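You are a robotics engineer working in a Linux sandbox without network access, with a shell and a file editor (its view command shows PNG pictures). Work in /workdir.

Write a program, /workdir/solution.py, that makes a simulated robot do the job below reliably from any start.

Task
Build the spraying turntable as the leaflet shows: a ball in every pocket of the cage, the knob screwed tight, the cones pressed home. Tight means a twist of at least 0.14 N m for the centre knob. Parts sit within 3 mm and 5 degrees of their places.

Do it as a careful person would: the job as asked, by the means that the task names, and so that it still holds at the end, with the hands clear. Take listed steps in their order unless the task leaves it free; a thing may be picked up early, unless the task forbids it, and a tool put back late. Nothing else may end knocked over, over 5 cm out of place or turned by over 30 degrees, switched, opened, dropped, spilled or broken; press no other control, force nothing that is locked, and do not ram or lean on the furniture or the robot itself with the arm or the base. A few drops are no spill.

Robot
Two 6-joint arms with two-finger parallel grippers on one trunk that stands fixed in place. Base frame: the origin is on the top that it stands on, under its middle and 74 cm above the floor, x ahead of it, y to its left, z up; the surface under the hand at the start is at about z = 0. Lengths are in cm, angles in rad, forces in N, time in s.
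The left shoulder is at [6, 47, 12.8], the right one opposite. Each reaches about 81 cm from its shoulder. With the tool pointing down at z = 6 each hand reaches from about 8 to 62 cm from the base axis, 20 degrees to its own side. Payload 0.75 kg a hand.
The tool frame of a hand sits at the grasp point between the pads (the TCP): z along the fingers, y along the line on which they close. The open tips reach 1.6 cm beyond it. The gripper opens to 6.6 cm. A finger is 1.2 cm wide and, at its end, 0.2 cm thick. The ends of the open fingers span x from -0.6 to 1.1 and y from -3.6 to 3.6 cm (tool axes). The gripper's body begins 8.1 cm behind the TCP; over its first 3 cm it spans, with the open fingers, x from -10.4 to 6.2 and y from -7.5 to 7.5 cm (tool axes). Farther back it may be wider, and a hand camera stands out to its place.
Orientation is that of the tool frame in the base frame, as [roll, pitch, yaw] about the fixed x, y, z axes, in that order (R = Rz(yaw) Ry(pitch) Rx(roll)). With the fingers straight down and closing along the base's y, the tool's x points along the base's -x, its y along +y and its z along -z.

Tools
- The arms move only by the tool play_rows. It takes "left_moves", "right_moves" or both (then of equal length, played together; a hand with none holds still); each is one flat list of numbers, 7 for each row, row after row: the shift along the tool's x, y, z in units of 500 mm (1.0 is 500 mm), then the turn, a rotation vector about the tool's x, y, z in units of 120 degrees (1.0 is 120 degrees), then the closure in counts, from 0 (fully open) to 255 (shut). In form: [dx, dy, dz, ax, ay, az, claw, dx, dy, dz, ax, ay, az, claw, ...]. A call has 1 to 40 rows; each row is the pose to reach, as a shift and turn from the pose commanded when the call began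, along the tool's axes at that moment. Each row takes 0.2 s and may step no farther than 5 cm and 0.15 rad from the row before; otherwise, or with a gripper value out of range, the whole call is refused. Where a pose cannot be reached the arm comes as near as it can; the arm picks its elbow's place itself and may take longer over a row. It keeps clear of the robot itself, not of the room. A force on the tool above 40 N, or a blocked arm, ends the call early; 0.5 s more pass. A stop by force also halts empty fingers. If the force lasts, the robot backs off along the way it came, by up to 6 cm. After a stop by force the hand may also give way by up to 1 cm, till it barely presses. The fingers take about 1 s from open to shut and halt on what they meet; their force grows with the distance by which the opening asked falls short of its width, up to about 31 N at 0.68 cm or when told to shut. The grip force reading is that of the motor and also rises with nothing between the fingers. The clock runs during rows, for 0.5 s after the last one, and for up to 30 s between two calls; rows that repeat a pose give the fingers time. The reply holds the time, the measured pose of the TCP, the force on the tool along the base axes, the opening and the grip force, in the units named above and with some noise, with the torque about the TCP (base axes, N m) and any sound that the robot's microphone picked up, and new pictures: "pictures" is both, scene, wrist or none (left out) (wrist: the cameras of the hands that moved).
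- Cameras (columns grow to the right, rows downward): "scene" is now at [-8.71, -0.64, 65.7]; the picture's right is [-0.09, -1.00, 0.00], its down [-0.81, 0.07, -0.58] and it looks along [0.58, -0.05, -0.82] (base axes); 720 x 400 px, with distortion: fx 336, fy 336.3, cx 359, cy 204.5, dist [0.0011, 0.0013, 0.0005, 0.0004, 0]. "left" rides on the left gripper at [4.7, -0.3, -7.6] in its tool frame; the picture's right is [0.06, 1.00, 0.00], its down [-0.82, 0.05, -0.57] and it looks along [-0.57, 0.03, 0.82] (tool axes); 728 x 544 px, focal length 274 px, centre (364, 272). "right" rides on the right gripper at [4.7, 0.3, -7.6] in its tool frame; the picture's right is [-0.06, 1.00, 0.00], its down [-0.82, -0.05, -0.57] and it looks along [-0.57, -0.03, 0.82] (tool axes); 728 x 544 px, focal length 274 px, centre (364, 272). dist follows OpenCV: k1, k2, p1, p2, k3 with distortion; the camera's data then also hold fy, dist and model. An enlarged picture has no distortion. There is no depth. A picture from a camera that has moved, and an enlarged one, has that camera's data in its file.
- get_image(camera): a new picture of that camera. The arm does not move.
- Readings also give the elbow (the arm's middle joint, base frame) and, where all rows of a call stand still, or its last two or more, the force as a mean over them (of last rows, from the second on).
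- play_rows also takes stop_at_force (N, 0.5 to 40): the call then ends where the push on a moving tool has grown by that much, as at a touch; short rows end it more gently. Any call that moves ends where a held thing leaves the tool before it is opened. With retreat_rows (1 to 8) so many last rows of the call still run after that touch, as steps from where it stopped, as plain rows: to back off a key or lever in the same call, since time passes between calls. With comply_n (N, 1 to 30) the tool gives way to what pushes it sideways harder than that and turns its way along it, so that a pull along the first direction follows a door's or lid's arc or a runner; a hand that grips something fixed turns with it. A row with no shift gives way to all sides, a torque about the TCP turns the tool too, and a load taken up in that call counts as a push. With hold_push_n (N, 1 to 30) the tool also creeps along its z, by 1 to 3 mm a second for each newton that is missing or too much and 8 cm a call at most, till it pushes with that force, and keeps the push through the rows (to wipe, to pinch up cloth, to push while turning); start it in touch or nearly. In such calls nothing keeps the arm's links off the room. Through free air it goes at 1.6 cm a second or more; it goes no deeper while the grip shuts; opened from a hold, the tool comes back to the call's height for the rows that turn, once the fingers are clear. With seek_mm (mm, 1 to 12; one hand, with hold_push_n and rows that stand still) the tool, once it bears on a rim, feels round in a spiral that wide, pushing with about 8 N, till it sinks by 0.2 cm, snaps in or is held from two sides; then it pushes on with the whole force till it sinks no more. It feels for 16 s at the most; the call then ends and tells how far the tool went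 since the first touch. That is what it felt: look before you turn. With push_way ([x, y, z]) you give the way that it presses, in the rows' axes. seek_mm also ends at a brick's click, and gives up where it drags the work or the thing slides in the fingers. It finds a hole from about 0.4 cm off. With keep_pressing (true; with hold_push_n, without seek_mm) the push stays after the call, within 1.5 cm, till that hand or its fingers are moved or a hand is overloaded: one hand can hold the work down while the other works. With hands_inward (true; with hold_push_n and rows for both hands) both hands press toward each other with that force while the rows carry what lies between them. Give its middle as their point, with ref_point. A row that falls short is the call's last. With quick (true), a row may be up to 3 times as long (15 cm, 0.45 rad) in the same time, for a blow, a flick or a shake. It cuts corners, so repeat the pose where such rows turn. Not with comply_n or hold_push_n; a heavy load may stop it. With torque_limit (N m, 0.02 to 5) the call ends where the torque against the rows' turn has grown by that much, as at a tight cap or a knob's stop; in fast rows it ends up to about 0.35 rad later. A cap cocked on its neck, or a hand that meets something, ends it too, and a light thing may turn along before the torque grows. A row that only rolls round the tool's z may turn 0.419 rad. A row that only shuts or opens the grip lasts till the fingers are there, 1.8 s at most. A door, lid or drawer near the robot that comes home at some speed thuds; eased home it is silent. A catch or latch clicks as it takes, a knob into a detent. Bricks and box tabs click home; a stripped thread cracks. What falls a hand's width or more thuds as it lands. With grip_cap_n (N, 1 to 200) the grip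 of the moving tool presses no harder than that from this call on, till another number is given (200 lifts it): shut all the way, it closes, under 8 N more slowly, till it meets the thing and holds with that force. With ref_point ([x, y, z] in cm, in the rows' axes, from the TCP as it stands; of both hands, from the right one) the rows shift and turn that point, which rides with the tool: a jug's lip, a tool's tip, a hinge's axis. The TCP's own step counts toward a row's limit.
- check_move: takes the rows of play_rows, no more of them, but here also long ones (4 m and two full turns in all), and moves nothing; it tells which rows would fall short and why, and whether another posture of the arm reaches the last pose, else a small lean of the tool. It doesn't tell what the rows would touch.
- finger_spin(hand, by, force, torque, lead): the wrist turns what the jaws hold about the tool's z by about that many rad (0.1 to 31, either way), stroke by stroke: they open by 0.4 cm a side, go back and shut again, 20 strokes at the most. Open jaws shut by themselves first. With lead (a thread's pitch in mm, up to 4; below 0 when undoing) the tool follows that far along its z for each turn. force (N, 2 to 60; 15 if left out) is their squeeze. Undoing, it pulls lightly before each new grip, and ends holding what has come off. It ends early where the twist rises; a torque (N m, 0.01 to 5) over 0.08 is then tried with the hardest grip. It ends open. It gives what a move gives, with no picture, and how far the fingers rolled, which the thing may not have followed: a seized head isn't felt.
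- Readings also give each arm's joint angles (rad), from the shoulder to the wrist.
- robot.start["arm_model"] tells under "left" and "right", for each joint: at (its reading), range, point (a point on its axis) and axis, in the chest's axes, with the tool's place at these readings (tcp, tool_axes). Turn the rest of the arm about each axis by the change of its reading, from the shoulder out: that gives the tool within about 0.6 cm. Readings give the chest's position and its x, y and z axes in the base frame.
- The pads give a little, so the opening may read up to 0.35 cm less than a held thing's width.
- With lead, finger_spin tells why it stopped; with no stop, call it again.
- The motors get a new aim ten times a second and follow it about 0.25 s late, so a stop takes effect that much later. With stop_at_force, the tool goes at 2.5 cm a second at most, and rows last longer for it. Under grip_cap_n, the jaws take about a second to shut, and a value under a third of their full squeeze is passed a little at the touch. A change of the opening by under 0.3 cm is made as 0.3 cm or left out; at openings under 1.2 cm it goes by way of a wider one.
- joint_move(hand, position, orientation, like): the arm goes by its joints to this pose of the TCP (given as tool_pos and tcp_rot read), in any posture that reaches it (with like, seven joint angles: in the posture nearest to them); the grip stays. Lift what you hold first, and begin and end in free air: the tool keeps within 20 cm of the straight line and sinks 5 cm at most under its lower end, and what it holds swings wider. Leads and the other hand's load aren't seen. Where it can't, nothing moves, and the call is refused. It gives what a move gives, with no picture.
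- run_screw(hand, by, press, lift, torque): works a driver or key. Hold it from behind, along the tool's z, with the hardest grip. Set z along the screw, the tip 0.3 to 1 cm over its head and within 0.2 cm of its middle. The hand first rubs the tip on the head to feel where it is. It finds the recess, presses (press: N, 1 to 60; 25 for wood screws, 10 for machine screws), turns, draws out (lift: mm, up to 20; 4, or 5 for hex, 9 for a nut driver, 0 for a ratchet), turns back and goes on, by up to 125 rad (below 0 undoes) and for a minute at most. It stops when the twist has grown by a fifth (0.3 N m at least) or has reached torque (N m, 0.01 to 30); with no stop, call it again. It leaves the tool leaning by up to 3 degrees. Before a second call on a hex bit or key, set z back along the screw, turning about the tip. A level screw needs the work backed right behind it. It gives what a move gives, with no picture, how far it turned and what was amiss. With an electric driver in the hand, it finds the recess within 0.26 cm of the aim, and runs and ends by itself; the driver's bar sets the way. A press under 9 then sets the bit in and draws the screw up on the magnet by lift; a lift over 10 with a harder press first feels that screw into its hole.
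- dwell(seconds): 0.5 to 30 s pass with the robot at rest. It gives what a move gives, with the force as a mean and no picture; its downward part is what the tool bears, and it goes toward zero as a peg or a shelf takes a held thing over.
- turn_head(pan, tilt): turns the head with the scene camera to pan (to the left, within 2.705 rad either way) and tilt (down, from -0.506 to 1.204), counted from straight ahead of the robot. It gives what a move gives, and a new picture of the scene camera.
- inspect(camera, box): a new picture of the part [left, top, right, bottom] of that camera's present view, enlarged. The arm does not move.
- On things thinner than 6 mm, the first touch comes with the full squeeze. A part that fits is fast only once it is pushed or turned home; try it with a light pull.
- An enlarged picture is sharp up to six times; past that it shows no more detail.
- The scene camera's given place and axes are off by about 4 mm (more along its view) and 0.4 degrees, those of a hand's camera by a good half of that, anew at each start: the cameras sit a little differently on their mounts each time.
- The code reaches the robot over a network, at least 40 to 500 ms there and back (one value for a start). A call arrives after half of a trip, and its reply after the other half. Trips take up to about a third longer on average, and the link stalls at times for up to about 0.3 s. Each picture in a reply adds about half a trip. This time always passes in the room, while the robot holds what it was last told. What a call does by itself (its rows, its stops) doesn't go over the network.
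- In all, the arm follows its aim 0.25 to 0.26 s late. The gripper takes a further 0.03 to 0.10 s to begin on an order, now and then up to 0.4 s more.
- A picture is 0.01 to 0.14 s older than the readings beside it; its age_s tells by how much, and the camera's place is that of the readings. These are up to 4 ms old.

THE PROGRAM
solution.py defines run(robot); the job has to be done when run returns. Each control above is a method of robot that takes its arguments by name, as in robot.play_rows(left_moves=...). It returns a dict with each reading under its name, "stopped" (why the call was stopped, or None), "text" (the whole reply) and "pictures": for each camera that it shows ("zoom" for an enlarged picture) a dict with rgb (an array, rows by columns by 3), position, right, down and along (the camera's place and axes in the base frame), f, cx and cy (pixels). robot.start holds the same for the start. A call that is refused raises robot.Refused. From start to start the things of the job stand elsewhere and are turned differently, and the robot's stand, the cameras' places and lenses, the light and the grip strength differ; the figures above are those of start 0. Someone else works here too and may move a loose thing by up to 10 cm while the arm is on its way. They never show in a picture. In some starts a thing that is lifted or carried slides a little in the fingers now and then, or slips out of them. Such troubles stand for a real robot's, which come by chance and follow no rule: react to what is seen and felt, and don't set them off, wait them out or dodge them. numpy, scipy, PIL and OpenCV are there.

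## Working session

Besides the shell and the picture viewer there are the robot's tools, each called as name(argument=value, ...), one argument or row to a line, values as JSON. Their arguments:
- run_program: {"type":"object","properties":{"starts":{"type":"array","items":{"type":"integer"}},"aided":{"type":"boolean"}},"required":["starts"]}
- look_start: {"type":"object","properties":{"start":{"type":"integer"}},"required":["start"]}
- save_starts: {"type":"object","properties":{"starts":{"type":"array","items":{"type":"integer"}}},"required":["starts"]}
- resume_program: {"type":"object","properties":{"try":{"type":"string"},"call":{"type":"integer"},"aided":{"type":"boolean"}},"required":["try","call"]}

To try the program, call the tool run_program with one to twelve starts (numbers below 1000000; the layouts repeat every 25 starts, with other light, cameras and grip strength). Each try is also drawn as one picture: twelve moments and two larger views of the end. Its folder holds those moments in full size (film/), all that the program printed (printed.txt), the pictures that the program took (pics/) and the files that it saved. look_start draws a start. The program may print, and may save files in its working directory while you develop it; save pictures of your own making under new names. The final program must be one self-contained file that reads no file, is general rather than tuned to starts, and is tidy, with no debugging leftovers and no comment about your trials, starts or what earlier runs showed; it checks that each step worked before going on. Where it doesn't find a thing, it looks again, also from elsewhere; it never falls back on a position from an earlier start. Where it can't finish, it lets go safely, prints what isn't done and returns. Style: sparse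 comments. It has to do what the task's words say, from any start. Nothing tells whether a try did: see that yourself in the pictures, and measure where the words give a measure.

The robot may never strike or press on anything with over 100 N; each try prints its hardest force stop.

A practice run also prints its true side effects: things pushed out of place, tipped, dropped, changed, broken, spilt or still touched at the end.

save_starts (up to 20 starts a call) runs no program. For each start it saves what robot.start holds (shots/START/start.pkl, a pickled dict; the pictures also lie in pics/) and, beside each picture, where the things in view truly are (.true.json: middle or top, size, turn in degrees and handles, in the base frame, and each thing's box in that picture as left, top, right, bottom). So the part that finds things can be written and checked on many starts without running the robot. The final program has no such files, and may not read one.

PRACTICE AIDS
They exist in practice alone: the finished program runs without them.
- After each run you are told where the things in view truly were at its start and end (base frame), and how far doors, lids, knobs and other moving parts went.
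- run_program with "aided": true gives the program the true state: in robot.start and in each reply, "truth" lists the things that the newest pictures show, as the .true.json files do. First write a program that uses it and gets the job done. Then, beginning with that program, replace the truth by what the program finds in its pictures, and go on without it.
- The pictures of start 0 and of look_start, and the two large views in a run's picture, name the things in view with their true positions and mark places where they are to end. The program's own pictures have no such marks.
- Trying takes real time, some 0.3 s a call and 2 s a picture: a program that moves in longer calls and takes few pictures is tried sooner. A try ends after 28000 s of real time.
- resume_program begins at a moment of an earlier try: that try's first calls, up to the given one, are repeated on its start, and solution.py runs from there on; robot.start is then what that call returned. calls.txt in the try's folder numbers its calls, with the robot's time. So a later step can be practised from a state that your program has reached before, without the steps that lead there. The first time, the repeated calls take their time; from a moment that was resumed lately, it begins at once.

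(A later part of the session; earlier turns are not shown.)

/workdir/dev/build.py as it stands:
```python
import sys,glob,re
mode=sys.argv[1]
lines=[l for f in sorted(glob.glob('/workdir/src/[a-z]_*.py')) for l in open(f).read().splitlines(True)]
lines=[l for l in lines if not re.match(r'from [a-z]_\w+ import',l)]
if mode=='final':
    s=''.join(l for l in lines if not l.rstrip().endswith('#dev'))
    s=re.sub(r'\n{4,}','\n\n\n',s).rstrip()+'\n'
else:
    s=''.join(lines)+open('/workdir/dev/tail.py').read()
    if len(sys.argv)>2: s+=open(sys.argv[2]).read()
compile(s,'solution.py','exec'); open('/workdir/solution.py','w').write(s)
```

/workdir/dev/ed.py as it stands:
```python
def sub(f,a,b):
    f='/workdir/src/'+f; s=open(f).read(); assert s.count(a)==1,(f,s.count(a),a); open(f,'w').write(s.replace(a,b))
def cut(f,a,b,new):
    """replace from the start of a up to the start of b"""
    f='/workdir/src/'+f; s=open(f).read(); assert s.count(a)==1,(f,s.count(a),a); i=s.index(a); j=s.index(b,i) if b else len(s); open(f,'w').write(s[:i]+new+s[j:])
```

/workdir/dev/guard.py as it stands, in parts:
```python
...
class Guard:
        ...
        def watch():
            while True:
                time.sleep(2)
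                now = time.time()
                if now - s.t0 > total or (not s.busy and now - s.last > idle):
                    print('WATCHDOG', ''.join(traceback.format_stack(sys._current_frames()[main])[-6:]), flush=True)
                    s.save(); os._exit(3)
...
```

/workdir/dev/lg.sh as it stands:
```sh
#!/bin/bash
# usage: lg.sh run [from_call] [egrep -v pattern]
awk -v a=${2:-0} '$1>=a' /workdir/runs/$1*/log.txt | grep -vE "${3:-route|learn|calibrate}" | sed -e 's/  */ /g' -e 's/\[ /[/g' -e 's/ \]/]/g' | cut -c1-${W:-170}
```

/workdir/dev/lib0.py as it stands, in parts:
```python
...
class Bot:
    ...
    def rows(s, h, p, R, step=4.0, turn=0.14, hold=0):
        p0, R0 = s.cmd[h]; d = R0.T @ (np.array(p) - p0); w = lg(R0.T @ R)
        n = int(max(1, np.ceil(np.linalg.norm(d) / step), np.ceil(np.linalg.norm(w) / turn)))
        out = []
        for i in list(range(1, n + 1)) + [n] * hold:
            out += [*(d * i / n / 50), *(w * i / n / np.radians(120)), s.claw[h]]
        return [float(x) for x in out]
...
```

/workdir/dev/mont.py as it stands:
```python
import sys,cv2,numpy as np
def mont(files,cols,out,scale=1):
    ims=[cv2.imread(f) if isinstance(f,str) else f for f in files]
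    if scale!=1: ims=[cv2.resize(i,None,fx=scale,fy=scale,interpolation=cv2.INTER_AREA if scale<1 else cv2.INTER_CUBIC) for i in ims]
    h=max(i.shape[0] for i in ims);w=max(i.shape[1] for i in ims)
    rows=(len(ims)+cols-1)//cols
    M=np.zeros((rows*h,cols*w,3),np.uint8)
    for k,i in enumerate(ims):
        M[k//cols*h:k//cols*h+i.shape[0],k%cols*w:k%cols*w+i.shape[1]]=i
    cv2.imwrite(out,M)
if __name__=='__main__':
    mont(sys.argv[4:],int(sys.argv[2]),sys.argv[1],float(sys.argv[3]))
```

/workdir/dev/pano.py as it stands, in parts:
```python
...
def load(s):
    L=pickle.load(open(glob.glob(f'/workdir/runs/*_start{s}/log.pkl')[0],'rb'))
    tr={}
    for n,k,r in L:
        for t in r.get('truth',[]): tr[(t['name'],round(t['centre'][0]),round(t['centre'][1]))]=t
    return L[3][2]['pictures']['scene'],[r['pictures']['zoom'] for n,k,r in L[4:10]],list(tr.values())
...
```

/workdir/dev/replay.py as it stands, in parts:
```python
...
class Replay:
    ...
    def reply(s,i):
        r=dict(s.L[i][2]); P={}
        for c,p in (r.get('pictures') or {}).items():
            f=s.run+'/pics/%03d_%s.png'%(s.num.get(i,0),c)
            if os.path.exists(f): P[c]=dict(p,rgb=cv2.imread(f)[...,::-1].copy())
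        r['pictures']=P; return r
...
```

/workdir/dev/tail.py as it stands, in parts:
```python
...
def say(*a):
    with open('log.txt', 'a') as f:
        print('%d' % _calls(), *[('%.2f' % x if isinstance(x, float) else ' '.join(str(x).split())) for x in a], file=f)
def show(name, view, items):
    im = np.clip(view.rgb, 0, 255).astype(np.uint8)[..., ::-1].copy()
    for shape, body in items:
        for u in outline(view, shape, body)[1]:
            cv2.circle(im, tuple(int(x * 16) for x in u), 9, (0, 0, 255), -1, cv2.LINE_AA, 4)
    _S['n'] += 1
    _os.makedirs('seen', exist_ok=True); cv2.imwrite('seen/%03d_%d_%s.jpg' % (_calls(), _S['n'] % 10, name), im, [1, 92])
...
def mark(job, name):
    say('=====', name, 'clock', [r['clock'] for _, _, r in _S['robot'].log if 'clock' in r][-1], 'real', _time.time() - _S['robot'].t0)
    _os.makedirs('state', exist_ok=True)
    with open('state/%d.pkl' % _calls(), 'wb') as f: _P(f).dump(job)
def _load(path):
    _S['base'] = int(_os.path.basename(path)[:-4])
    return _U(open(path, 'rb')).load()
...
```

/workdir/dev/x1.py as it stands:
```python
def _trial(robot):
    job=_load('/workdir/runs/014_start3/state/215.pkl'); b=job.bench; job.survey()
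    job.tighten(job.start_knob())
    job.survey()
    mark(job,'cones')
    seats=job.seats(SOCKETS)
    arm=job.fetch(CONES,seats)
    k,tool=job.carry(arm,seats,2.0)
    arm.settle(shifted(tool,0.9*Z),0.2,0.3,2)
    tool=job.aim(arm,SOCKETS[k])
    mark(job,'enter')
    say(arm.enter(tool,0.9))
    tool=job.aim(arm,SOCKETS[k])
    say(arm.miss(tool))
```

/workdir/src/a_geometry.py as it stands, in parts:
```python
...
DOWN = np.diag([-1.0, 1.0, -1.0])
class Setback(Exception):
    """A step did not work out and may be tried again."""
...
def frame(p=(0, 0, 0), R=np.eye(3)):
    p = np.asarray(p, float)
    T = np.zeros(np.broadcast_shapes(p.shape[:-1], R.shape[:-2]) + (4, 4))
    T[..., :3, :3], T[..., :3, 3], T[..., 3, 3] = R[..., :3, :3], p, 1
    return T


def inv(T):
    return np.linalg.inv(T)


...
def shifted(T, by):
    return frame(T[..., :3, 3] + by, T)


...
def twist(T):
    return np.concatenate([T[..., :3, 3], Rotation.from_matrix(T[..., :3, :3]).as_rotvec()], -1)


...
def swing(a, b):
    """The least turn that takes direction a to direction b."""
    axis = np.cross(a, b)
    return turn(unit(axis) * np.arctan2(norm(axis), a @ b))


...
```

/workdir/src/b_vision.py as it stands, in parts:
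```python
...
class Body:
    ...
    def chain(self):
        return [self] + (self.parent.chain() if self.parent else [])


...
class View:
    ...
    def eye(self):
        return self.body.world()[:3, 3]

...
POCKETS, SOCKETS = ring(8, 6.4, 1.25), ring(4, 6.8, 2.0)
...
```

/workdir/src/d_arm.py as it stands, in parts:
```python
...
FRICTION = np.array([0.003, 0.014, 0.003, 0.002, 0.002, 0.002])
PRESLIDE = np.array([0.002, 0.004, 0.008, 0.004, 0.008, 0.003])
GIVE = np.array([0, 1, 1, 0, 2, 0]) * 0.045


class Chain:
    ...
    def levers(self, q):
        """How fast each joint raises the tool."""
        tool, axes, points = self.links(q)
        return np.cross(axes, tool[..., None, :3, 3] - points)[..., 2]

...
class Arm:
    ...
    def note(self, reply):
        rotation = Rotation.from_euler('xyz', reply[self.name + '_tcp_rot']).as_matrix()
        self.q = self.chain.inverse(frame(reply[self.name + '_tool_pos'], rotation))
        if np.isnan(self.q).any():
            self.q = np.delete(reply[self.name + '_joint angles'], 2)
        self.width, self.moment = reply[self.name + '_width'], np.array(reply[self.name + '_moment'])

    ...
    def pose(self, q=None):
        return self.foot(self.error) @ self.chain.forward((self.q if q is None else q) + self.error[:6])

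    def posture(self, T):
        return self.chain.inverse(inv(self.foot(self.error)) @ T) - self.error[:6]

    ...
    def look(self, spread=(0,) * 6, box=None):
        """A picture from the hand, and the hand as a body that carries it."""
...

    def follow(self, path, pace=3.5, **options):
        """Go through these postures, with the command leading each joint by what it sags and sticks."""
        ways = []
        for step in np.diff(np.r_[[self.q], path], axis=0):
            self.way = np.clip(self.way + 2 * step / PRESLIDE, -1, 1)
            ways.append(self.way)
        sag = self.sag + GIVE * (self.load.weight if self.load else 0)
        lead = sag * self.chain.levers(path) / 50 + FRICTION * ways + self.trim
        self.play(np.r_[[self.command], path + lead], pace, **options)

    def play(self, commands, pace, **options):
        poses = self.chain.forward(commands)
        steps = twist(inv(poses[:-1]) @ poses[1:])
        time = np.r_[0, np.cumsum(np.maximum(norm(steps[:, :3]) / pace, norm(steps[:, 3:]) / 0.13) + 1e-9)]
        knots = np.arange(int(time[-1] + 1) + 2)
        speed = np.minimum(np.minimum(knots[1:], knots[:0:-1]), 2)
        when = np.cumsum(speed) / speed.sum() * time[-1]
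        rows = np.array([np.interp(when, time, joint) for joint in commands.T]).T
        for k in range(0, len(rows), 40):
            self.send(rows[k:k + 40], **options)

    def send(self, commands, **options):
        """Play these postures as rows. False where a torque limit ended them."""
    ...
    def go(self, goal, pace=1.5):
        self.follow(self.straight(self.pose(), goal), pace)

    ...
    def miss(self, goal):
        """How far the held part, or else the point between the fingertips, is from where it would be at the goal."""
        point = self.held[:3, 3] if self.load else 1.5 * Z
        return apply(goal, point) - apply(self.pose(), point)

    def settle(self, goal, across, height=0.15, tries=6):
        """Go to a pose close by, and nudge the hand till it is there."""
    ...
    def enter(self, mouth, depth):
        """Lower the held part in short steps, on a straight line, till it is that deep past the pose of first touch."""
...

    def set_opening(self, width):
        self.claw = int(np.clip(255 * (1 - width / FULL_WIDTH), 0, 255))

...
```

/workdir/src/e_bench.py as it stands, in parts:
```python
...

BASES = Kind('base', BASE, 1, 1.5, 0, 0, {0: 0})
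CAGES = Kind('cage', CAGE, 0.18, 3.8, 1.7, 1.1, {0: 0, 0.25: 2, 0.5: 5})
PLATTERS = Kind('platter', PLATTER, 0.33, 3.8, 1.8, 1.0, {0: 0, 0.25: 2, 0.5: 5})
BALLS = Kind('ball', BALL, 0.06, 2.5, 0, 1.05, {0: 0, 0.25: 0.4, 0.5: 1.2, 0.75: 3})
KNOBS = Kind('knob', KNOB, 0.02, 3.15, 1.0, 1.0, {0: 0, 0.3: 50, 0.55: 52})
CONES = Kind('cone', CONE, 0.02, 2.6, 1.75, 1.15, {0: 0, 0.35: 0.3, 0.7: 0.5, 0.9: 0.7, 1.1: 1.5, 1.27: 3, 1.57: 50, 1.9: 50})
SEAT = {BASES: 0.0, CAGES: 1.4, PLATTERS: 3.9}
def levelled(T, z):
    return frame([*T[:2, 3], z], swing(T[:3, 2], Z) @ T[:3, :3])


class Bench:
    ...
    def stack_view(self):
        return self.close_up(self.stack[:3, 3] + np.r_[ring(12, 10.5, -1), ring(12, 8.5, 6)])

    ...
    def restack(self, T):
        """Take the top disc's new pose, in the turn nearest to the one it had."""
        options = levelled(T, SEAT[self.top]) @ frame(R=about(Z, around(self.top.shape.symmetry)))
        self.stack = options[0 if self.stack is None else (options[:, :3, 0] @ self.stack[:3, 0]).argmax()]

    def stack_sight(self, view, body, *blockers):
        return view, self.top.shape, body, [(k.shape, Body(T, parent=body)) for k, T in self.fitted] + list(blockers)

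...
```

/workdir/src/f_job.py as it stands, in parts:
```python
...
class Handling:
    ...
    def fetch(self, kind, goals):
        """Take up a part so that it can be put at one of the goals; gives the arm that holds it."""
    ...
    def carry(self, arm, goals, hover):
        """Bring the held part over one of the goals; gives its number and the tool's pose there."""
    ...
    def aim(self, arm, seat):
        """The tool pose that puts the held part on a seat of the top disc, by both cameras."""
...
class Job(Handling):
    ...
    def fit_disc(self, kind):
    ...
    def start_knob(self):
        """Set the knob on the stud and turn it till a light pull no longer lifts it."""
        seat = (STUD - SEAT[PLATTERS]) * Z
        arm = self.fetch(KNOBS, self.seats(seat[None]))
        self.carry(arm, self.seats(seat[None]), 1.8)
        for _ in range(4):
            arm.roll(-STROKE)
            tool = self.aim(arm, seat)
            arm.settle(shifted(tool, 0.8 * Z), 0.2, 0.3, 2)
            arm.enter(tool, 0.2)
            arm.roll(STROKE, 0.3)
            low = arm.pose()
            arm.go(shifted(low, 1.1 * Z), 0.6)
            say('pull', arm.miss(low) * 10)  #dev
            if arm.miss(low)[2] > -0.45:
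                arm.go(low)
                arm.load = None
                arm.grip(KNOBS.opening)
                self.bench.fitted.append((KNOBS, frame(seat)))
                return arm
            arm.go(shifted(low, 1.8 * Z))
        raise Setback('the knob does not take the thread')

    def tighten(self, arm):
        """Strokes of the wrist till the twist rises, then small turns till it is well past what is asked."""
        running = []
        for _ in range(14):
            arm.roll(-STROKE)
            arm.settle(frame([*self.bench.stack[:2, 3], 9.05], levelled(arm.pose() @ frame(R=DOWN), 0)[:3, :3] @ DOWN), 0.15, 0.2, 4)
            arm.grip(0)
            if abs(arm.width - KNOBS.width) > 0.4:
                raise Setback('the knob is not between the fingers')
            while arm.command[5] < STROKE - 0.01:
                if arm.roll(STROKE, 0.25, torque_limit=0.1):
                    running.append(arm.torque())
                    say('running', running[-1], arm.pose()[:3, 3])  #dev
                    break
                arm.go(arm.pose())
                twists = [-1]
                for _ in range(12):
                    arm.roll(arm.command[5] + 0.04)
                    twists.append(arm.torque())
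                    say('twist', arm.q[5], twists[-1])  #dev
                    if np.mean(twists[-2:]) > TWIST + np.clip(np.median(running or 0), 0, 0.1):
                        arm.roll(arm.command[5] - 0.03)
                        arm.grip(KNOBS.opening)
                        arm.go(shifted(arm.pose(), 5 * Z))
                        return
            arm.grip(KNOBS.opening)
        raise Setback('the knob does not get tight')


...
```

```bash
cd /workdir && python3 - <<'EOF'
import pickle,numpy as np
L=pickle.load(open('runs/014_start3/log.pkl','rb'))
for a,b,n in ((10,25,'left'),(47,54,'left'),(66,70,'left'),(71,78,'left'),(181,185,'right'),(186,199,'right'),(199,207,'right')):
    print(a,n,[r[n+'_ft_force'][2] for _,_,r in L[a:b] if n+'_ft_force' in r])
EOF
dev/lg.sh 014 0 route | grep arrive | grep -E "cage|platter"
python3 - <<'EOF'
import sys; sys.path.insert(0,'dev')
from ed import *
sub('d_arm.py',"GIVE = np.array([0, 1, 1, 0, 2, 0]) * 0.045\n","STIFFNESS = np.array([90, 240, 240, 78, 37, 10]) * 100.0\n")
sub('d_arm.py',"""        sag = self.sag + GIVE * (self.load.weight if self.load else 0)
        lead = sag * self.chain.levers(path) / 50 + FRICTION * ways + self.trim
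""","""        sag = self.sag / 50 + (self.load.weight if self.load else 0) / STIFFNESS
        lead = sag * self.chain.levers(path) + FRICTION * ways + self.trim
""")
sub('d_arm.py',"def follow(self, path, pace=3.5, **options):","def follow(self, path, pace=3.5, rest=0):")
sub('d_arm.py',"path + lead], pace, **options)","path + lead], pace, rest)")
sub('d_arm.py',"def play(self, commands, pace, **options):","def play(self, commands, pace, rest):")
sub('d_arm.py',"        when = np.cumsum(speed) / speed.sum() * time[-1]\n","        when = np.cumsum(np.r_[speed, np.zeros(rest)]) / speed.sum() * time[-1]\n")
sub('d_arm.py',"self.send(rows[k:k + 40], **options)","self.send(rows[k:k + 40])")
sub('d_arm.py',"    def set_opening(",'''    def press(self, at, force):
        """Lead the joints so that the hand bears straight down on what it touches at this pose."""
        q = self.posture(at)
        self.follow((q - force * self.chain.levers(q) / STIFFNESS)[None], 0.5, 3)
        say('   press', force, self.force, self.miss(at) * 10, 1e3 * (q - self.q), self.width)  #dev

    def set_opening(''')
sub('d_arm.py',"        self.width, self.moment = reply[self.name + '_width'], np.array(reply[self.name + '_moment'])","        self.width, self.force, self.moment = (np.array(reply[self.name + k]) for k in ('_width', '_ft_force', '_moment'))")
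for a,b in (("BASE, 1,","BASE, 10,"),("CAGE, 0.18","CAGE, 2"),("PLATTER, 0.33","PLATTER, 4"),("BALL, 0.06","BALL, 0.6"),("KNOB, 0.02","KNOB, 0.2"),("CONE, 0.02","CONE, 0.2")): sub('e_bench.py',a,b)
sub('f_job.py',"""            arm.go(shifted(low, 1.1 * Z), 0.6)
            say('pull', arm.miss(low) * 10)  #dev
            if arm.miss(low)[2] > -0.45:
                arm.go(low)
""","""            arm.trim = np.zeros(6)
            arm.press(low, -5)
            if arm.miss(low)[2] > -0.35:
                arm.press(low, 0)
""")
sub('f_job.py',"""            arm.settle(frame([*self.bench.stack[:2, 3], 9.05], levelled(arm.pose() @ frame(R=DOWN), 0)[:3, :3] @ DOWN), 0.15, 0.2, 4)
""","""            self.bench.watch()
            upright = swing(arm.pose()[:3, 2], -Z) @ arm.pose()[:3, :3]
            arm.settle(frame([*self.bench.stack[:2, 3], 9.05], upright), 0.12, 0.2, 5)
""")
sub('e_bench.py',"    def stack_sight(",'''    def watch(self):
        """Follow the top disc in a close picture."""
        view = self.stack_view()
        share, T = self.fit_disc(view, self.top.shape, self.stack)
        say('watch', share, twist(inv(self.stack) @ T) * np.repeat([10, 57], 3))  #dev
        if share < 0.25:
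            raise Setback('the turntable is not where it was')
        self.restack(T)
        return view

    def stack_sight(''')
EOF
python3 dev/build.py dev dev/x1.py
```

```text
10 left [1.0, 0.3, 0.7, -0.5, 1.1, 0.2, -1.1]
47 left [-7.2, -6.4, 1.6, -0.8, 0.0]
66 left [0.8, 4.7, 3.5]
71 left [-5.0, -1.6, 3.1, 2.3, 2.7]
181 right [-0.1, 2.5, 4.0]
186 right [-8.4, -6.2, 0.5, 0.1, 0.2, 0.5, -3.3, -2.7, -2.8, -4.9, -2.3]
199 right [-3.7, -1.0, -1.1, -0.2, 2.6, 2.3, 6.4, 5.8]
48 arrive left [-2.08 6.42 -6.82 0.75 2.49 -0.74] [1. 1. -1. -1. 1. -1.] [0. 17.75 12.59 37.04 25.31 -0.] cage [0. -1.08 -0.59 0.03 0.01 0.]
187 arrive right [-5.65 19.19 -23.83 -1.25 11.09 -1.45] [1. 1. -1. 1. 1. 1.] [0. 17.9 5.63 33.57 27.36 -0.] platter [0. -1.05 -0.59 -0.03 0.01 0.]
```

resume_program(
  try="runs/014_start3",
  call=215,
)

```text
start 3: the program ran to its end; ended at 494 s after 125 calls; force stops 0; side effects: none; picture: runs/020_start3/film.png
truly, at the start (base frame, cm): ball cage middle [27.5, 22.7, 1.2], turned 68.0 degrees; turntable platter middle [22.8, -30.2, 1.4], turned -95.0 degrees; steel ball middle [47.1, 28.1, 2.2], turned 157.0 degrees; steel ball middle [53.9, 25.1, 1.3], turned -22.0 degrees; steel ball middle [33.1, 37.5, 1.3], turned 42.0 degrees; steel ball middle [45.4, 13.4, 2.5], turned -149.0 degrees; steel ball middle [43.4, 37.8, 1.3], turned -36.0 degrees; steel ball middle [50.9, 37.7, 1.3], turned 59.0 degrees; steel ball middle [63.0, 30.2, 1.3], turned 140.0 degrees; steel ball middle [49.1, 2.7, 1.3], turned 34.0 degrees; centre knob middle [46.1, -12.3, 0.9], turned -90.0 degrees; paint cone middle [41.6, -23.5, 1.3], turned -120.0 degrees; paint cone middle [40.0, -31.5, 1.3], turned -145.0 degrees; paint cone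 middle [55.3, -26.2, 1.3], turned 72.0 degrees; paint cone middle [65.1, -32.2, 1.1], turned -91.0 degrees; turntable base middle [32.0, -1.0, 3.8], turned -90.0 degrees
truly, at the end (base frame, cm): turntable platter middle [32.0, -1.0, 5.3], turned -152.0 degrees; centre knob middle [32.0, -1.0, 7.6], turned 62.0 degrees; paint cone middle [41.6, -23.5, 1.3], turned -120.0 degrees; paint cone middle [40.0, -31.5, 1.3], turned -145.0 degrees; paint cone middle [55.3, -26.2, 1.3], turned 72.0 degrees; paint cone middle [65.1, -32.2, 1.1], turned -91.0 degrees; cone block middle [48.0, -26.0, 0.8], turned -90.0 degrees; copper knob middle [44.0, 53.3, 2.2], turned 90.0 degrees; copper knob middle [44.0, 57.8, 2.2], turned 90.0 degrees; black mini drawer middle [30.2, 56.6, 2.2], turned -95.0 degrees; turntable base middle [32.0, -1.0, 3.8], turned -90.0 degrees; copper knob middle [44.0, 62.3, 2.2], turned 90.0 degrees; knob block middle [44.0, 60.0, 0.8], turned -90.0 degrees; copper knob middle [44.0, 66.8, 2.2], turned 90.0 degrees; white mini drawer middle [30.2, 68.2, 2.2], turned -88.0 degrees; turntable leaflet middle [63.9, -1.0, 13.3], turned -90.0 degrees
Traceback (most recent call last):
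  File "solution.py", line 1479, in run
    if '_trial' in globals(): _trial(robot)
                              ~~~~~~^^^^^^^
  File "solution.py", line 1492, in _trial
    arm=job.fetch(CONES,seats)
  File "solution.py", line 1230, in fetch
    if self.take(arm, kind, part, grip):
       ~~~~~~~~~^^^^^^^^^^^^^^^^^^^^^^^
  File "solution.py", line 1242, in take
    seen = bench.recognise(view, kind, part)
  File "solution.py", line 1049, in recognise
    rests = [T for T in cone_rests(middle[2] > 2) if T[:3, 2] @ part[:3, 2] > 0.75 or T[2, 2] > 0.9]
                        ~~~~~~~~~~^^^^^^^^^^^^^^^
  File "solution.py", line 554, in cone_rests
    return rests + [frame([0, 0, BLOCK_TOP - PEG])] * on_wood
                   ~~~~~~~~~~~~~~~~~~~~~~~~~~~~~~~~~^~~~~~~~~
TypeError: can't multiply sequence by non-int of type 'numpy.bool'
```

```bash
cd /workdir && W=200 dev/lg.sh 020 230 "route|arrive|settle"; ls runs/020*/seen
```

```text
232 aim [0.58 0.65 0.85 0.68] hand [-0.35 -0.35 -1. 0.09 0.11 0.08] stack [-0.33 -0.04 0.38 0. -0.05 -0.01] grip [-0.06 0.02 -0.17 0.16 -1.42 -0.]
234 enter 0.10 [-1.1 0.91 -1.05]
235 enter 0.40 [-1.02 -0.8 -0.61]
236 enter 0.70 [-0.94 -0.62 -0.15]
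237 enter 1.00 [-0.84 -0.34 0.83]
240 press -5 [3.5 3.8 -11.9] [0.1 -0.1 0.2] [-0.24 -0.46 0.14 -0.03 0.1 -2.26] 2.97
241 press 0 [6. 11. -4.4] [0.09 -0.04 0.17] [0.26 1.53 -3.32 -1.11 3.45 0.08] 2.97
245 watch 0.53 [-0.07 -0.1 0. -0. 0. -0.12]
252 running 0.00 [32.01 -1.1 8.97]
256 watch 0.56 [0.05 -0.01 -0. -0. -0. 0.02]
261 running 0.04 [32.02 -1.09 9.]
265 watch 0.55 [-0.03 -0. -0. 0. -0. -0.03]
270 running 0.07 [32.01 -1.11 9.01]
274 watch 0.57 [0.02 -0.02 -0. -0. 0. 0.04]
280 running 0.03 [32.03 -1.17 8.9]
284 watch 0.54 [-0.01 -0.01 -0. 0. 0. -0.03]
291 running 0.04 [32.01 -1.12 8.99]
295 watch 0.56 [0.02 -0. -0. -0. 0. 0.]
300 running 0.02 [32.01 -1.1 8.83]
304 watch 0.55 [-0.02 0. -0. 0. 0. 0.01]
309 twist -0.38 0.10
311 twist -0.34 0.10
313 twist -0.30 0.14
315 twist -0.27 0.17
317 twist -0.23 0.17
319 twist -0.19 0.20
321 twist -0.15 0.21
323 twist -0.11 0.22
325 twist -0.08 0.27
327 twist -0.03 0.29
338 disc platter 0.84 [31.91 -1.1 3.9]
338 survey [31.91 -1.1 3.9] {'ball': array([], dtype=float64), 'knob': array([], dtype=float64), 'cone': array([[42.11, -30.06, 1.3], [65.11, -29.85, 2.15], [54.4 , -28.82, 1.3], [42.85, -21.27, 1.3]]
338 ===== cones clock 485.60 real 280.09
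338 plan cone 4.20 right [42.11 -30.06 1.3] lean 1.27 False
340 Traceback (most recent call last): File "solution.py", line 1479, in run if '_trial' in globals(): _trial(robot) ~~~~~~^^^^^^^ File "solution.py", line 1492, in _trial arm=job.fetch(CONES,seats) F
340 end real 284.80
222_1_survey.jpg
224_2_take.jpg
232_3_aim.jpg
232_4_aim.jpg
338_5_survey.jpg
```

```bash
cd /workdir && python3 - <<'EOF'
import sys; sys.path.insert(0,'dev')
from ed import *
sub('c_finding.py',"* on_wood\n","* int(on_wood)\n")
EOF
cat > dev/x1.py <<'EOF'
def _trial(robot):
    job=_load('/workdir/runs/020_start3/state/338.pkl'); b=job.bench
    seats=job.seats(SOCKETS)
    arm=job.fetch(CONES,seats)
    k,tool=job.carry(arm,seats,2.0)
    arm.settle(shifted(tool,0.9*Z),0.2,0.3,2)
    tool=job.aim(arm,SOCKETS[k])
    mark(job,'enter')
    say(arm.enter(tool,0.7))
    tool=job.aim(arm,SOCKETS[k])
    say(arm.miss(tool))
    mark(job,'in')
EOF
python3 dev/build.py dev dev/x1.py
```

```text
(no output)
```

resume_program(
  try="runs/020_start3",
  call=338,
)

```text
start 3: the program ran to its end; ended at 519 s after 23 calls; force stops 0; side effects: tt cone2 is still touched; picture: runs/021_start3/film.png
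truly, at the start (base frame, cm): ball cage middle [27.5, 22.7, 1.2], turned 68.0 degrees; turntable platter middle [22.8, -30.2, 1.4], turned -95.0 degrees; steel ball middle [47.1, 28.1, 2.2], turned 157.0 degrees; steel ball middle [53.9, 25.1, 1.3], turned -22.0 degrees; steel ball middle [33.1, 37.5, 1.3], turned 42.0 degrees; steel ball middle [45.4, 13.4, 2.5], turned -149.0 degrees; steel ball middle [43.4, 37.8, 1.3], turned -36.0 degrees; steel ball middle [50.9, 37.7, 1.3], turned 59.0 degrees; steel ball middle [63.0, 30.2, 1.3], turned 140.0 degrees; steel ball middle [49.1, 2.7, 1.3], turned 34.0 degrees; centre knob middle [46.1, -12.3, 0.9], turned -90.0 degrees; paint cone middle [41.6, -23.5, 1.3], turned -120.0 degrees; paint cone middle [40.0, -31.5, 1.3], turned -145.0 degrees; paint cone middle [55.3, -26.2, 1.3], turned 72.0 degrees; paint cone middle [65.1, -32.2, 1.1], turned -91.0 degrees; turntable base middle [32.0, -1.0, 3.8], turned -90.0 degrees
truly, at the end (base frame, cm): ball cage middle [32.0, -1.1, 2.6], turned -1.0 degrees; turntable platter middle [32.0, -1.0, 5.3], turned -150.0 degrees; centre knob middle [32.0, -1.0, 7.6], turned 62.0 degrees; paint cone middle [41.6, -23.5, 1.3], turned -120.0 degrees; paint cone middle [30.1, -7.5, 8.5], turned 162.0 degrees; paint cone middle [55.3, -26.2, 1.3], turned 72.0 degrees; paint cone middle [65.1, -32.2, 1.1], turned -91.0 degrees; turntable base middle [32.0, -1.0, 3.8], turned -90.0 degrees; cone block middle [48.0, -26.0, 0.8], turned -90.0 degrees; copper knob middle [44.0, 53.3, 2.2], turned 90.0 degrees; copper knob middle [44.0, 57.8, 2.2], turned 90.0 degrees; black mini drawer middle [30.2, 56.6, 2.2], turned -95.0 degrees; copper knob middle [44.0, 62.3, 2.2], turned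 90.0 degrees; ball board middle [45.3, 21.1, 0.6], turned -85.0 degrees; knob block middle [44.0, 60.0, 0.8], turned -90.0 degrees; turntable leaflet middle [63.9, -1.0, 13.3], turned -90.0 degrees
```

```bash
cd /workdir && W=200 dev/lg.sh 021 230 "route"; ls runs/021*/seen; python3 dev/mont.py m1.png 3 0.7 runs/021*/seen/*
```

```text
338 plan cone 4.20 right [42.11 -30.06 1.3] lean 1.27 False
339 arrive right [12.34 -17.03 32.38 -38.15 -2.64 67.46] [1. 1. 1. 1. -1. 1.] [0. 18.85 5.09 33.86 27.08 -0.] None [0. -0.76 -0.62 0.01 -0.11 0.]
340 cone seen 0.94 [-0.05 -0.02 0.01] [-0.82 -0.57 0.] [-0.82 -0.57 0.]
343 settle [-1.92 -2.95 -1.99] [-0.06 -1.49 9.33 -17. -4.14 32.48]
344 settle [-1.51 -1.7 -1.09] [-1.07 -1.91 6.87 -4.62 -2.63 30.1]
345 settle [-1.15 0.05 -2.08] [4.67 4.89 -0.23 -12.7 1.84 43.11]
346 grip 2.46 [1.52 -0.03 1.61]
347 carry 0.00 3 [0.91 -0.27 -0.3]
348 arrive right [-1.31 28.9 -37.54 26.13 16.66 -14.41] [1. 1. -1. -1. 1. -1.] [0. 20.13 3.22 33.56 27.76 -0.] cone [0. -0.85 -0.43 -0.3 0.24 0.]
349 settle [-1.57 2.57 -7.02] [0.17 23.97 -29.65 24.01 6.63 -5.92]
350 settle [-0.66 0.44 -1.65] [0.24 8.46 -12.27 9.55 7.4 -0.95]
352 aim [0.58 0.58 0.79 0.] hand [-0.26 0.12 -0.55 -0.08 -0.08 0.01] stack [0.03 0.09 0.18 -0.05 -0.04 -0.03] grip [1.52 -0.1 2.34 -0.23 -2.3 0.72]
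352 ===== enter clock 507.90 real 19.01
353 settle [-0.15 -0.2 -1.67] [-0.15 4.27 -1.99 2.45 0.94 0.31]
354 enter 0.10 [-0.98 -2.24 0.29]
355 enter 0.40 [-1.44 -2.13 0.68]
356 enter 0.70 [-0.85 -2.15 0.64]
357 enter 1.00 [-0.15 -1.76 0.68]
358 enter 1.30 [-2.4 -1.42 0.7]
359 enter 1.60 [-2.87 -0.75 0.77]
359 False
361 aim [0.56 0.6 0.73 0.] hand [-0.21 0.12 -0.39 -0.01 -0.09 -0.04] stack [0.16 0.34 0.21 0.07 -0.03 1.92] grip [-0.22 0.06 0.28 -0.07 0. 0.18]
361 [-0.02 -0.08 -0.03]
361 ===== in clock 518.40 real 41.12
361 end real 41.12
340_1_take.jpg
352_2_aim.jpg
352_3_aim.jpg
361_4_aim.jpg
361_5_aim.jpg
```

View /workdir/m1.png

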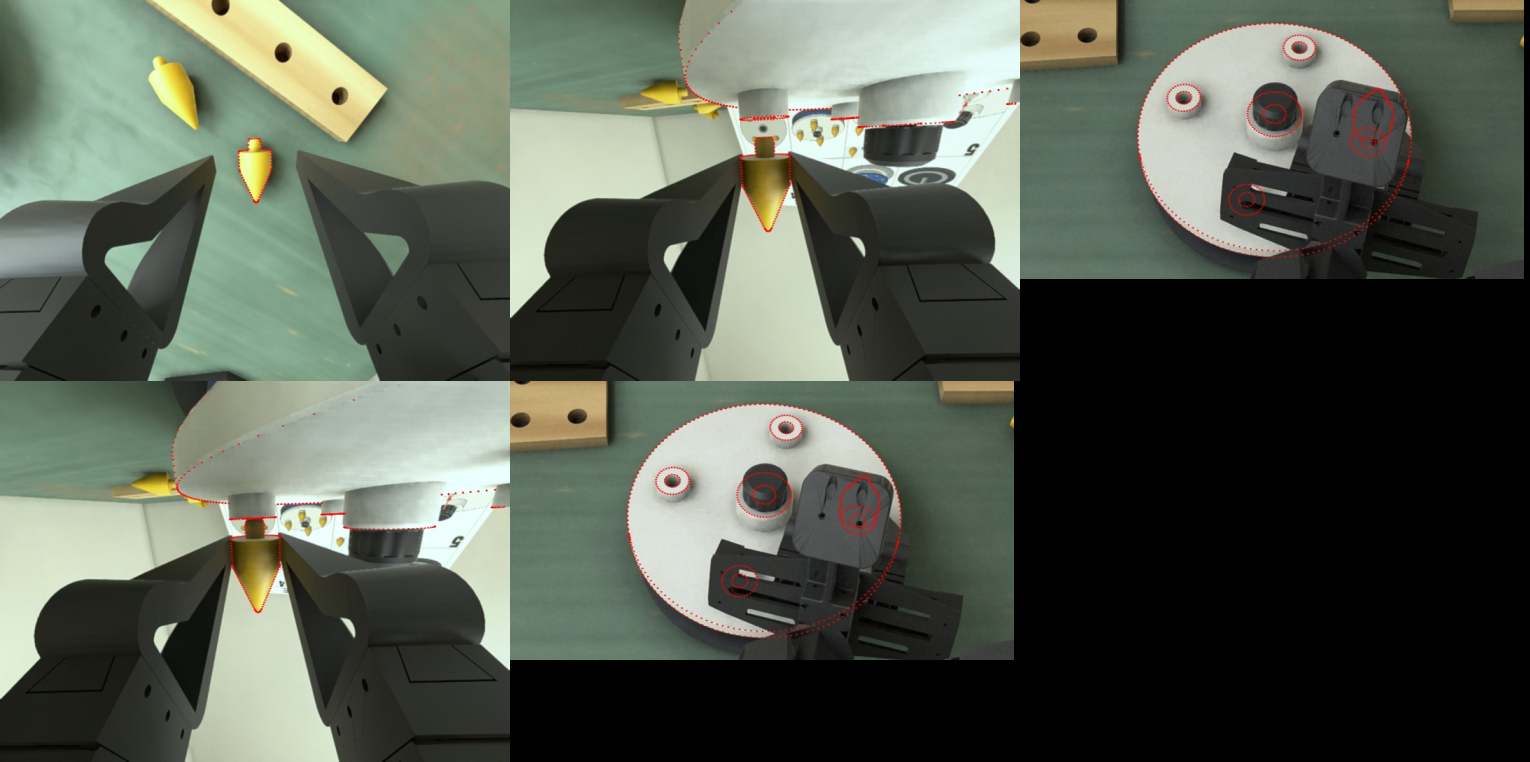

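```bash
cd /workdir && cat > dev/x1.py <<'EOF'
def peck(arm,mouth,depth):
    q=arm.posture(mouth); dip=np.eye(6)[1]/-arm.chain.levers(q)[1]
    hover=arm.pose(q-0.35*dip)
    ok=arm.settle(hover,0.05,0.17,8)
    say('hover',ok,arm.miss(mouth)*10)
    start=arm.command+FRICTION*(1-arm.way)*np.eye(6)[1]; arm.way[1]=1; gap=-arm.miss(mouth)[2]
    for sunk in np.arange(0.1,1.3,0.25):
        arm.play(np.array([arm.command,start+(gap+sunk)*dip]),0.5,2)
        say('  peck',sunk,arm.miss(mouth)*10,arm.force)
        if arm.miss(mouth)[2]>depth: return True
    arm.play(np.array([arm.command,start-2*FRICTION*np.eye(6)[1]]),0.5,0); arm.way[1]=-1
    return False
def _trial(robot):
    job=_load('/workdir/runs/021_start3/state/352.pkl'); b=job.bench; arm=job.arms[1]; k=3
    for _ in range(5):
        tool=job.aim(arm,SOCKETS[k])
        if peck(arm,tool,0.25): break
    mark(job,'in')
    v,_=arm.look(box=[270,110,460,252]); show('z',v,[])
    for f in (4,8,12,16,20):
        at=shifted(tool,-arm.miss(tool)[2]*Z); arm.press(at,f); say('depth',arm.miss(tool)*10)
    v,_=arm.look(box=[270,110,460,252]); show('z',v,[])
EOF
python3 dev/build.py dev dev/x1.py
```

```text
(no output)
```

resume_program(
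  try="runs/021_start3",
  call=14,
)

```text
start 3: the program ran to its end; ended at 18 s after 2 calls; force stops 0; side effects: none; picture: runs/022_start3/film.png
truly, at the start (base frame, cm): ball cage middle [27.5, 22.7, 1.2], turned 68.0 degrees; turntable platter middle [22.8, -30.2, 1.4], turned -95.0 degrees; steel ball middle [47.1, 28.1, 2.2], turned 157.0 degrees; steel ball middle [53.9, 25.1, 1.3], turned -22.0 degrees; steel ball middle [33.1, 37.5, 1.3], turned 42.0 degrees; steel ball middle [45.4, 13.4, 2.5], turned -149.0 degrees; steel ball middle [43.4, 37.8, 1.3], turned -36.0 degrees; steel ball middle [50.9, 37.7, 1.3], turned 59.0 degrees; steel ball middle [63.0, 30.2, 1.3], turned 140.0 degrees; steel ball middle [49.1, 2.7, 1.3], turned 34.0 degrees; centre knob middle [46.1, -12.3, 0.9], turned -90.0 degrees; paint cone middle [41.6, -23.5, 1.3], turned -120.0 degrees; paint cone middle [40.0, -31.5, 1.3], turned -145.0 degrees; paint cone middle [55.3, -26.2, 1.3], turned 72.0 degrees; paint cone middle [65.1, -32.2, 1.1], turned -91.0 degrees; turntable base middle [32.0, -1.0, 3.8], turned -90.0 degrees
truly, at the end (base frame, cm): ball cage middle [27.5, 22.7, 1.2], turned 68.0 degrees; turntable platter middle [22.8, -30.2, 1.4], turned -95.0 degrees; steel ball middle [47.1, 28.1, 2.2], turned 157.0 degrees; steel ball middle [53.9, 25.1, 1.3], turned -22.0 degrees; steel ball middle [33.1, 37.5, 1.3], turned 42.0 degrees; steel ball middle [45.4, 13.4, 2.5], turned -149.0 degrees; steel ball middle [43.4, 37.8, 1.3], turned -36.0 degrees; steel ball middle [50.9, 37.7, 1.3], turned 59.0 degrees; steel ball middle [63.0, 30.2, 1.3], turned 140.0 degrees; steel ball middle [49.1, 2.7, 1.3], turned 34.0 degrees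; centre knob middle [46.1, -12.3, 0.9], turned -90.0 degrees; paint cone middle [41.6, -23.5, 1.3], turned -120.0 degrees; paint cone middle [40.0, -31.5, 1.3], turned -145.0 degrees; paint cone middle [55.3, -26.2, 1.3], turned 72.0 degrees; paint cone middle [65.1, -32.2, 1.1], turned -91.0 degrees; ball board middle [45.3, 21.0, 0.6], turned -86.0 degrees
Traceback (most recent call last):
  File "solution.py", line 1479, in run
    if '_trial' in globals(): _trial(robot)
                              ~~~~~~^^^^^^^
  File "solution.py", line 1501, in _trial
    tool=job.aim(arm,SOCKETS[k])
  File "solution.py", line 1320, in aim
    raise Setback('the turntable is not where it was')
<run_path>.Setback: the turntable is not where it was
```

```bash
cd /workdir && head -3 runs/021*/calls.txt; tail -2 runs/021*/calls.txt; W=200 dev/lg.sh 022 230 "route"; ls runs/022*/seen
```

```text
1 1.9 s joint_move
2 3.8 s joint_move
3 4.9 s turn_head
360 518.4 s inspect
361 518.5 s get_image
354 aim [0.11 0.01 0. 0.] hand [0.37 -0.03 0.16 0.06 0.09 -0.1] stack [-0.77 1.45 -0.04 0.01 0. -0.21] grip [0. 0. 0. 0. 0. 0.]
354 Traceback (most recent call last): File "solution.py", line 1479, in run if '_trial' in globals(): _trial(robot) ~~~~~~^^^^^^^ File "solution.py", line 1501, in _trial tool=job.aim(arm,SOCKETS[k])
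354 end real 1.32
354_1_aim.jpg
354_2_aim.jpg
```

resume_program(
  try="runs/021_start3",
  call=352,
)

```text
start 3: the program ran to its end; ended at 586 s after 66 calls; force stops 0; side effects: tt cone2 is still touched; picture: runs/023_start3/film.png
truly, at the start (base frame, cm): ball cage middle [27.5, 22.7, 1.2], turned 68.0 degrees; turntable platter middle [22.8, -30.2, 1.4], turned -95.0 degrees; steel ball middle [47.1, 28.1, 2.2], turned 157.0 degrees; steel ball middle [53.9, 25.1, 1.3], turned -22.0 degrees; steel ball middle [33.1, 37.5, 1.3], turned 42.0 degrees; steel ball middle [45.4, 13.4, 2.5], turned -149.0 degrees; steel ball middle [43.4, 37.8, 1.3], turned -36.0 degrees; steel ball middle [50.9, 37.7, 1.3], turned 59.0 degrees; steel ball middle [63.0, 30.2, 1.3], turned 140.0 degrees; steel ball middle [49.1, 2.7, 1.3], turned 34.0 degrees; centre knob middle [46.1, -12.3, 0.9], turned -90.0 degrees; paint cone middle [41.6, -23.5, 1.3], turned -120.0 degrees; paint cone middle [40.0, -31.5, 1.3], turned -145.0 degrees; paint cone middle [55.3, -26.2, 1.3], turned 72.0 degrees; paint cone middle [65.1, -32.2, 1.1], turned -91.0 degrees; turntable base middle [32.0, -1.0, 3.8], turned -90.0 degrees
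truly, at the end (base frame, cm): ball cage middle [31.9, -1.1, 2.6], turned -1.0 degrees; turntable platter middle [32.0, -1.0, 5.3], turned -151.0 degrees; steel ball middle [27.4, -5.4, 2.6], turned -5.0 degrees; centre knob middle [32.0, -1.0, 7.6], turned 62.0 degrees; paint cone middle [41.6, -23.5, 1.3], turned -120.0 degrees; paint cone middle [30.7, -7.7, 8.1], turned 154.0 degrees; paint cone middle [55.3, -26.2, 1.3], turned 72.0 degrees; paint cone middle [65.1, -32.2, 1.1], turned -91.0 degrees; turntable base middle [32.0, -1.0, 3.8], turned -90.0 degrees; cone block middle [48.0, -26.0, 0.8], turned -90.0 degrees; copper knob middle [44.0, 53.3, 2.2], turned 90.0 degrees; copper knob middle [44.0, 57.8, 2.2], turned 90.0 degrees; black mini drawer middle [30.2, 56.6, 2.2], turned -95.0 degrees; ball board middle [45.3, 21.1, 0.6], turned -85.0 degrees; copper knob middle [44.0, 62.3, 2.2], turned 90.0 degrees; turntable leaflet middle [63.9, -1.0, 13.3], turned -90.0 degrees
```

```bash
cd /workdir && W=200 dev/lg.sh 023 230 "route"; ls runs/023*/seen;  python3 dev/mont.py m1.png 2 1 runs/023*/seen/*_z.jpg
```

```text
354 aim [0.57 0.59 0.78 0.] hand [-0.2 0.03 -0.66 -0.07 -0.09 0.01] stack [-0. 0. 0.18 -0.05 -0.05 -0.01] grip [-0.04 0.04 0.17 -0.04 -0.37 0.11]
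355 settle [-0.66 -0.39 -2.38] [1.5 6.39 -0.61 0.8 2.72 4.32]
356 settle [-0.85 -0.75 0.1] [2.01 -1.03 3.29 -0.36 2.27 -2.12]
357 settle [-0.73 0.13 -0.53] [1.3 0.88 -0.28 2.13 0.1 2.56]
358 settle [0.18 -0.22 -0.72] [-0.56 -1.8 3.23 -0.78 -3.33 0.08]
358 hover True [0.12 -0.78 -4.17]
359 peck 0.10 [0.35 0.31 0.53] [0.3 -8.2 2.4]
360 peck 0.35 [0.14 -0.21 0.51] [-0.4 -1.8 4.8]
361 peck 0.60 [-0.3 -0.02 0.46] [-0.5 -6.4 7.2]
362 peck 0.85 [-0.56 -0.31 0.74] [-1.8 -8.2 8.4]
363 peck 1.10 [-1.01 -0.08 0.66] [-1.6 -9.1 11.9]
366 aim [0.47 0.55 0.75 0.] hand [-0.33 -0.09 -0.18 -0.05 -0.09 -0.03] stack [0.12 0.29 0.22 -0.05 -0.01 0.01] grip [-0.12 0.03 0.21 -0. -0.17 0.01]
367 settle [0.13 -0.87 -1.52] [-0.16 3.45 1.98 -1.32 1.21 0.88]
368 settle [0.06 -0.48 1.15] [0.16 -2.54 1.87 -1.47 1.78 -0.34]
368 hover True [0.01 -1.03 -2.31]
369 peck 0.10 [-0.09 -0.48 0.25] [-0.5 1.2 2.7]
370 peck 0.35 [-1.11 0.09 0.61] [0.8 -0.5 5.2]
371 peck 0.60 [-1.85 -0.11 0.55] [-0.7 -2.2 6.8]
372 peck 0.85 [-3. 0.2 0.77] [-0.6 -0.3 8.7]
373 peck 1.10 [-3.14 0.32 0.79] [-1.2 -1.4 12.1]
376 aim [0.56 0.55 0.74 0.] hand [-0.24 -0.07 -0.78 -0.07 -0.04 0.05] stack [-0.28 -0.13 0.18 -0.06 -0.02 1.43] grip [0.02 0.03 -0.03 0. 0.17 -0.01]
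377 settle [-0.43 -0.61 -0.23] [0.87 -1.71 4.42 -0.51 -1.04 2.09]
378 settle [-0.53 -0.39 -0.13] [1.07 -1.51 2.57 0.33 0.21 1.9]
379 settle [0.55 -0.6 -0.24] [-1.53 0.01 0.35 0.59 0.51 2.42]
380 settle [0.66 0.09 -0.64] [-1.66 3.06 -4.22 1.25 1.82 0.07]
381 settle [-0.88 0.54 -0.82] [2.29 2.35 -2.65 0.48 2.81 -2.81]
382 settle [-0.88 1.58 0.84] [2.38 -2.28 -3.65 0.59 0.26 -3.93]
383 settle [0.5 1. 1.43] [-0.86 -1.03 -1.74 -1.13 -2.95 0.42]
384 settle [0.5 0.76 1.23] [-0.95 -3.61 0.17 -1.08 -3.44 4.17]
384 hover False [0.44 0.21 -2.22]
385 peck 0.10 [0.15 -0.67 -1.14] [-1.3 -6. 1.5]
386 peck 0.35 [0.05 -0.66 0.51] [-1.5 -9.1 4.7]
387 peck 0.60 [0.01 -0.77 0.5] [-0.5 -5.9 5.2]
388 peck 0.85 [-1.2 -0.95 0.42] [-0.1 -4.3 7.4]
389 peck 1.10 [-1.6 -0.85 0.38] [-1.3 -5.5 10.]
392 aim [0.58 0.55 0.74 0.] hand [-0.52 -0.02 -0.64 -0.04 -0.07 0.07] stack [0. -0.32 0.21 -0.06 -0.01 0.68] grip [-0.01 -0.03 0.03 0.06 -0.11 -0.15]
393 settle [0.03 -2.59 -2.7] [-1.67 -1.43 11.09 2.21 -5.51 2.17]
394 settle [0.68 -1.17 -1.67] [-1.51 3.21 2.87 -2.04 -0.24 -3.66]
395 settle [0.7 -0.75 -0.78] [-1.43 1.76 1.69 -2.02 -0. -1.96]
396 settle [-0.17 -0.05 -0.79] [0.6 1.54 -1.45 -0.04 2.77 -0.24]
396 hover True [-0.23 -0.61 -4.25]
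397 peck 0.10 [-1.07 -0.16 0.35] [-0.1 -2.1 5.1]
398 peck 0.35 [-1.62 0.13 0.4] [-0.6 2.3 5.7]
399 peck 0.60 [-2.21 0.35 0.24] [-1.2 -1.2 8.8]
400 peck 0.85 [-2.55 0.44 0.29] [-0.8 -2.3 10.]
401 peck 1.10 [-2.99 0.68 0.29] [-1.3 -3.5 13.6]
404 aim [0.55 0.56 0.75 0.] hand [-0.24 0.19 -0.56 -0.07 -0.04 0.05] stack [0.2 -0.18 0.19 -0.04 -0.03 1.14] grip [-0.03 0.02 0.01 0.01 0.14 -0.02]
405 settle [-0.22 -0.29 -1.06] [-0.35 -1.41 3.58 2.1 -4.76 4.36]
405 hover True [-0.28 -0.85 -4.51]
406 peck 0.10 [-1.12 -0.21 0.45] [-0.1 2.9 4.4]
407 peck 0.35 [-1.32 -0.29 0.45] [-1. 1.3 7.4]
408 peck 0.60 [-2.34 -0.48 0.76] [-1. 1.9 9.8]
409 peck 0.85 [-2.88 -0.28 0.78] [-0.6 -3.6 11.9]
410 peck 1.10 [-3.21 -0.15 0.83] [-1.8 -5.2 15.1]
411 ===== in clock 575.70 real 164.03
413 press 4 [-0.4 -5.2 6.2] [-0.01 0.75 4.74] [0.98 -5.61 -5.91 -0.39 8.63 -1.03] 2.46
413 depth [-0.01 0.75 0.49]
414 press 8 [-2.4 -6.2 17.1] [-1.68 0.79 0.43] [3.12 0.72 -5.8 6.89 4.78 4.43] 2.46
414 depth [-1.68 0.79 0.92]
415 press 12 [-4.4 -6.9 24.4] [-2.01 0.73 0.02] [4.17 1.55 -4.4 5.84 5.32 10.98] 2.46
415 depth [-2.01 0.73 0.93]
416 press 16 [-0.7 -0.3 17.3] [-2.92 0.1 11.65] [9.73 -12.27 -9.96 0.21 34.65 4.7] 2.44
416 depth [-2.92 0.1 12.58]
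417 press 20 [-5.3 -11.1 35.] [-3.73 0.22 0.14] [10.05 9.48 -9.07 3.42 22.1 10.55] 2.44
417 depth [-3.73 0.22 12.71]
418 end real 191.43
354_1_aim.jpg
354_2_aim.jpg
366_3_aim.jpg
366_4_aim.jpg
376_5_aim.jpg
376_6_aim.jpg
392_7_aim.jpg
392_8_aim.jpg
404_0_aim.jpg
404_9_aim.jpg
412_1_z.jpg
418_2_z.jpg
```

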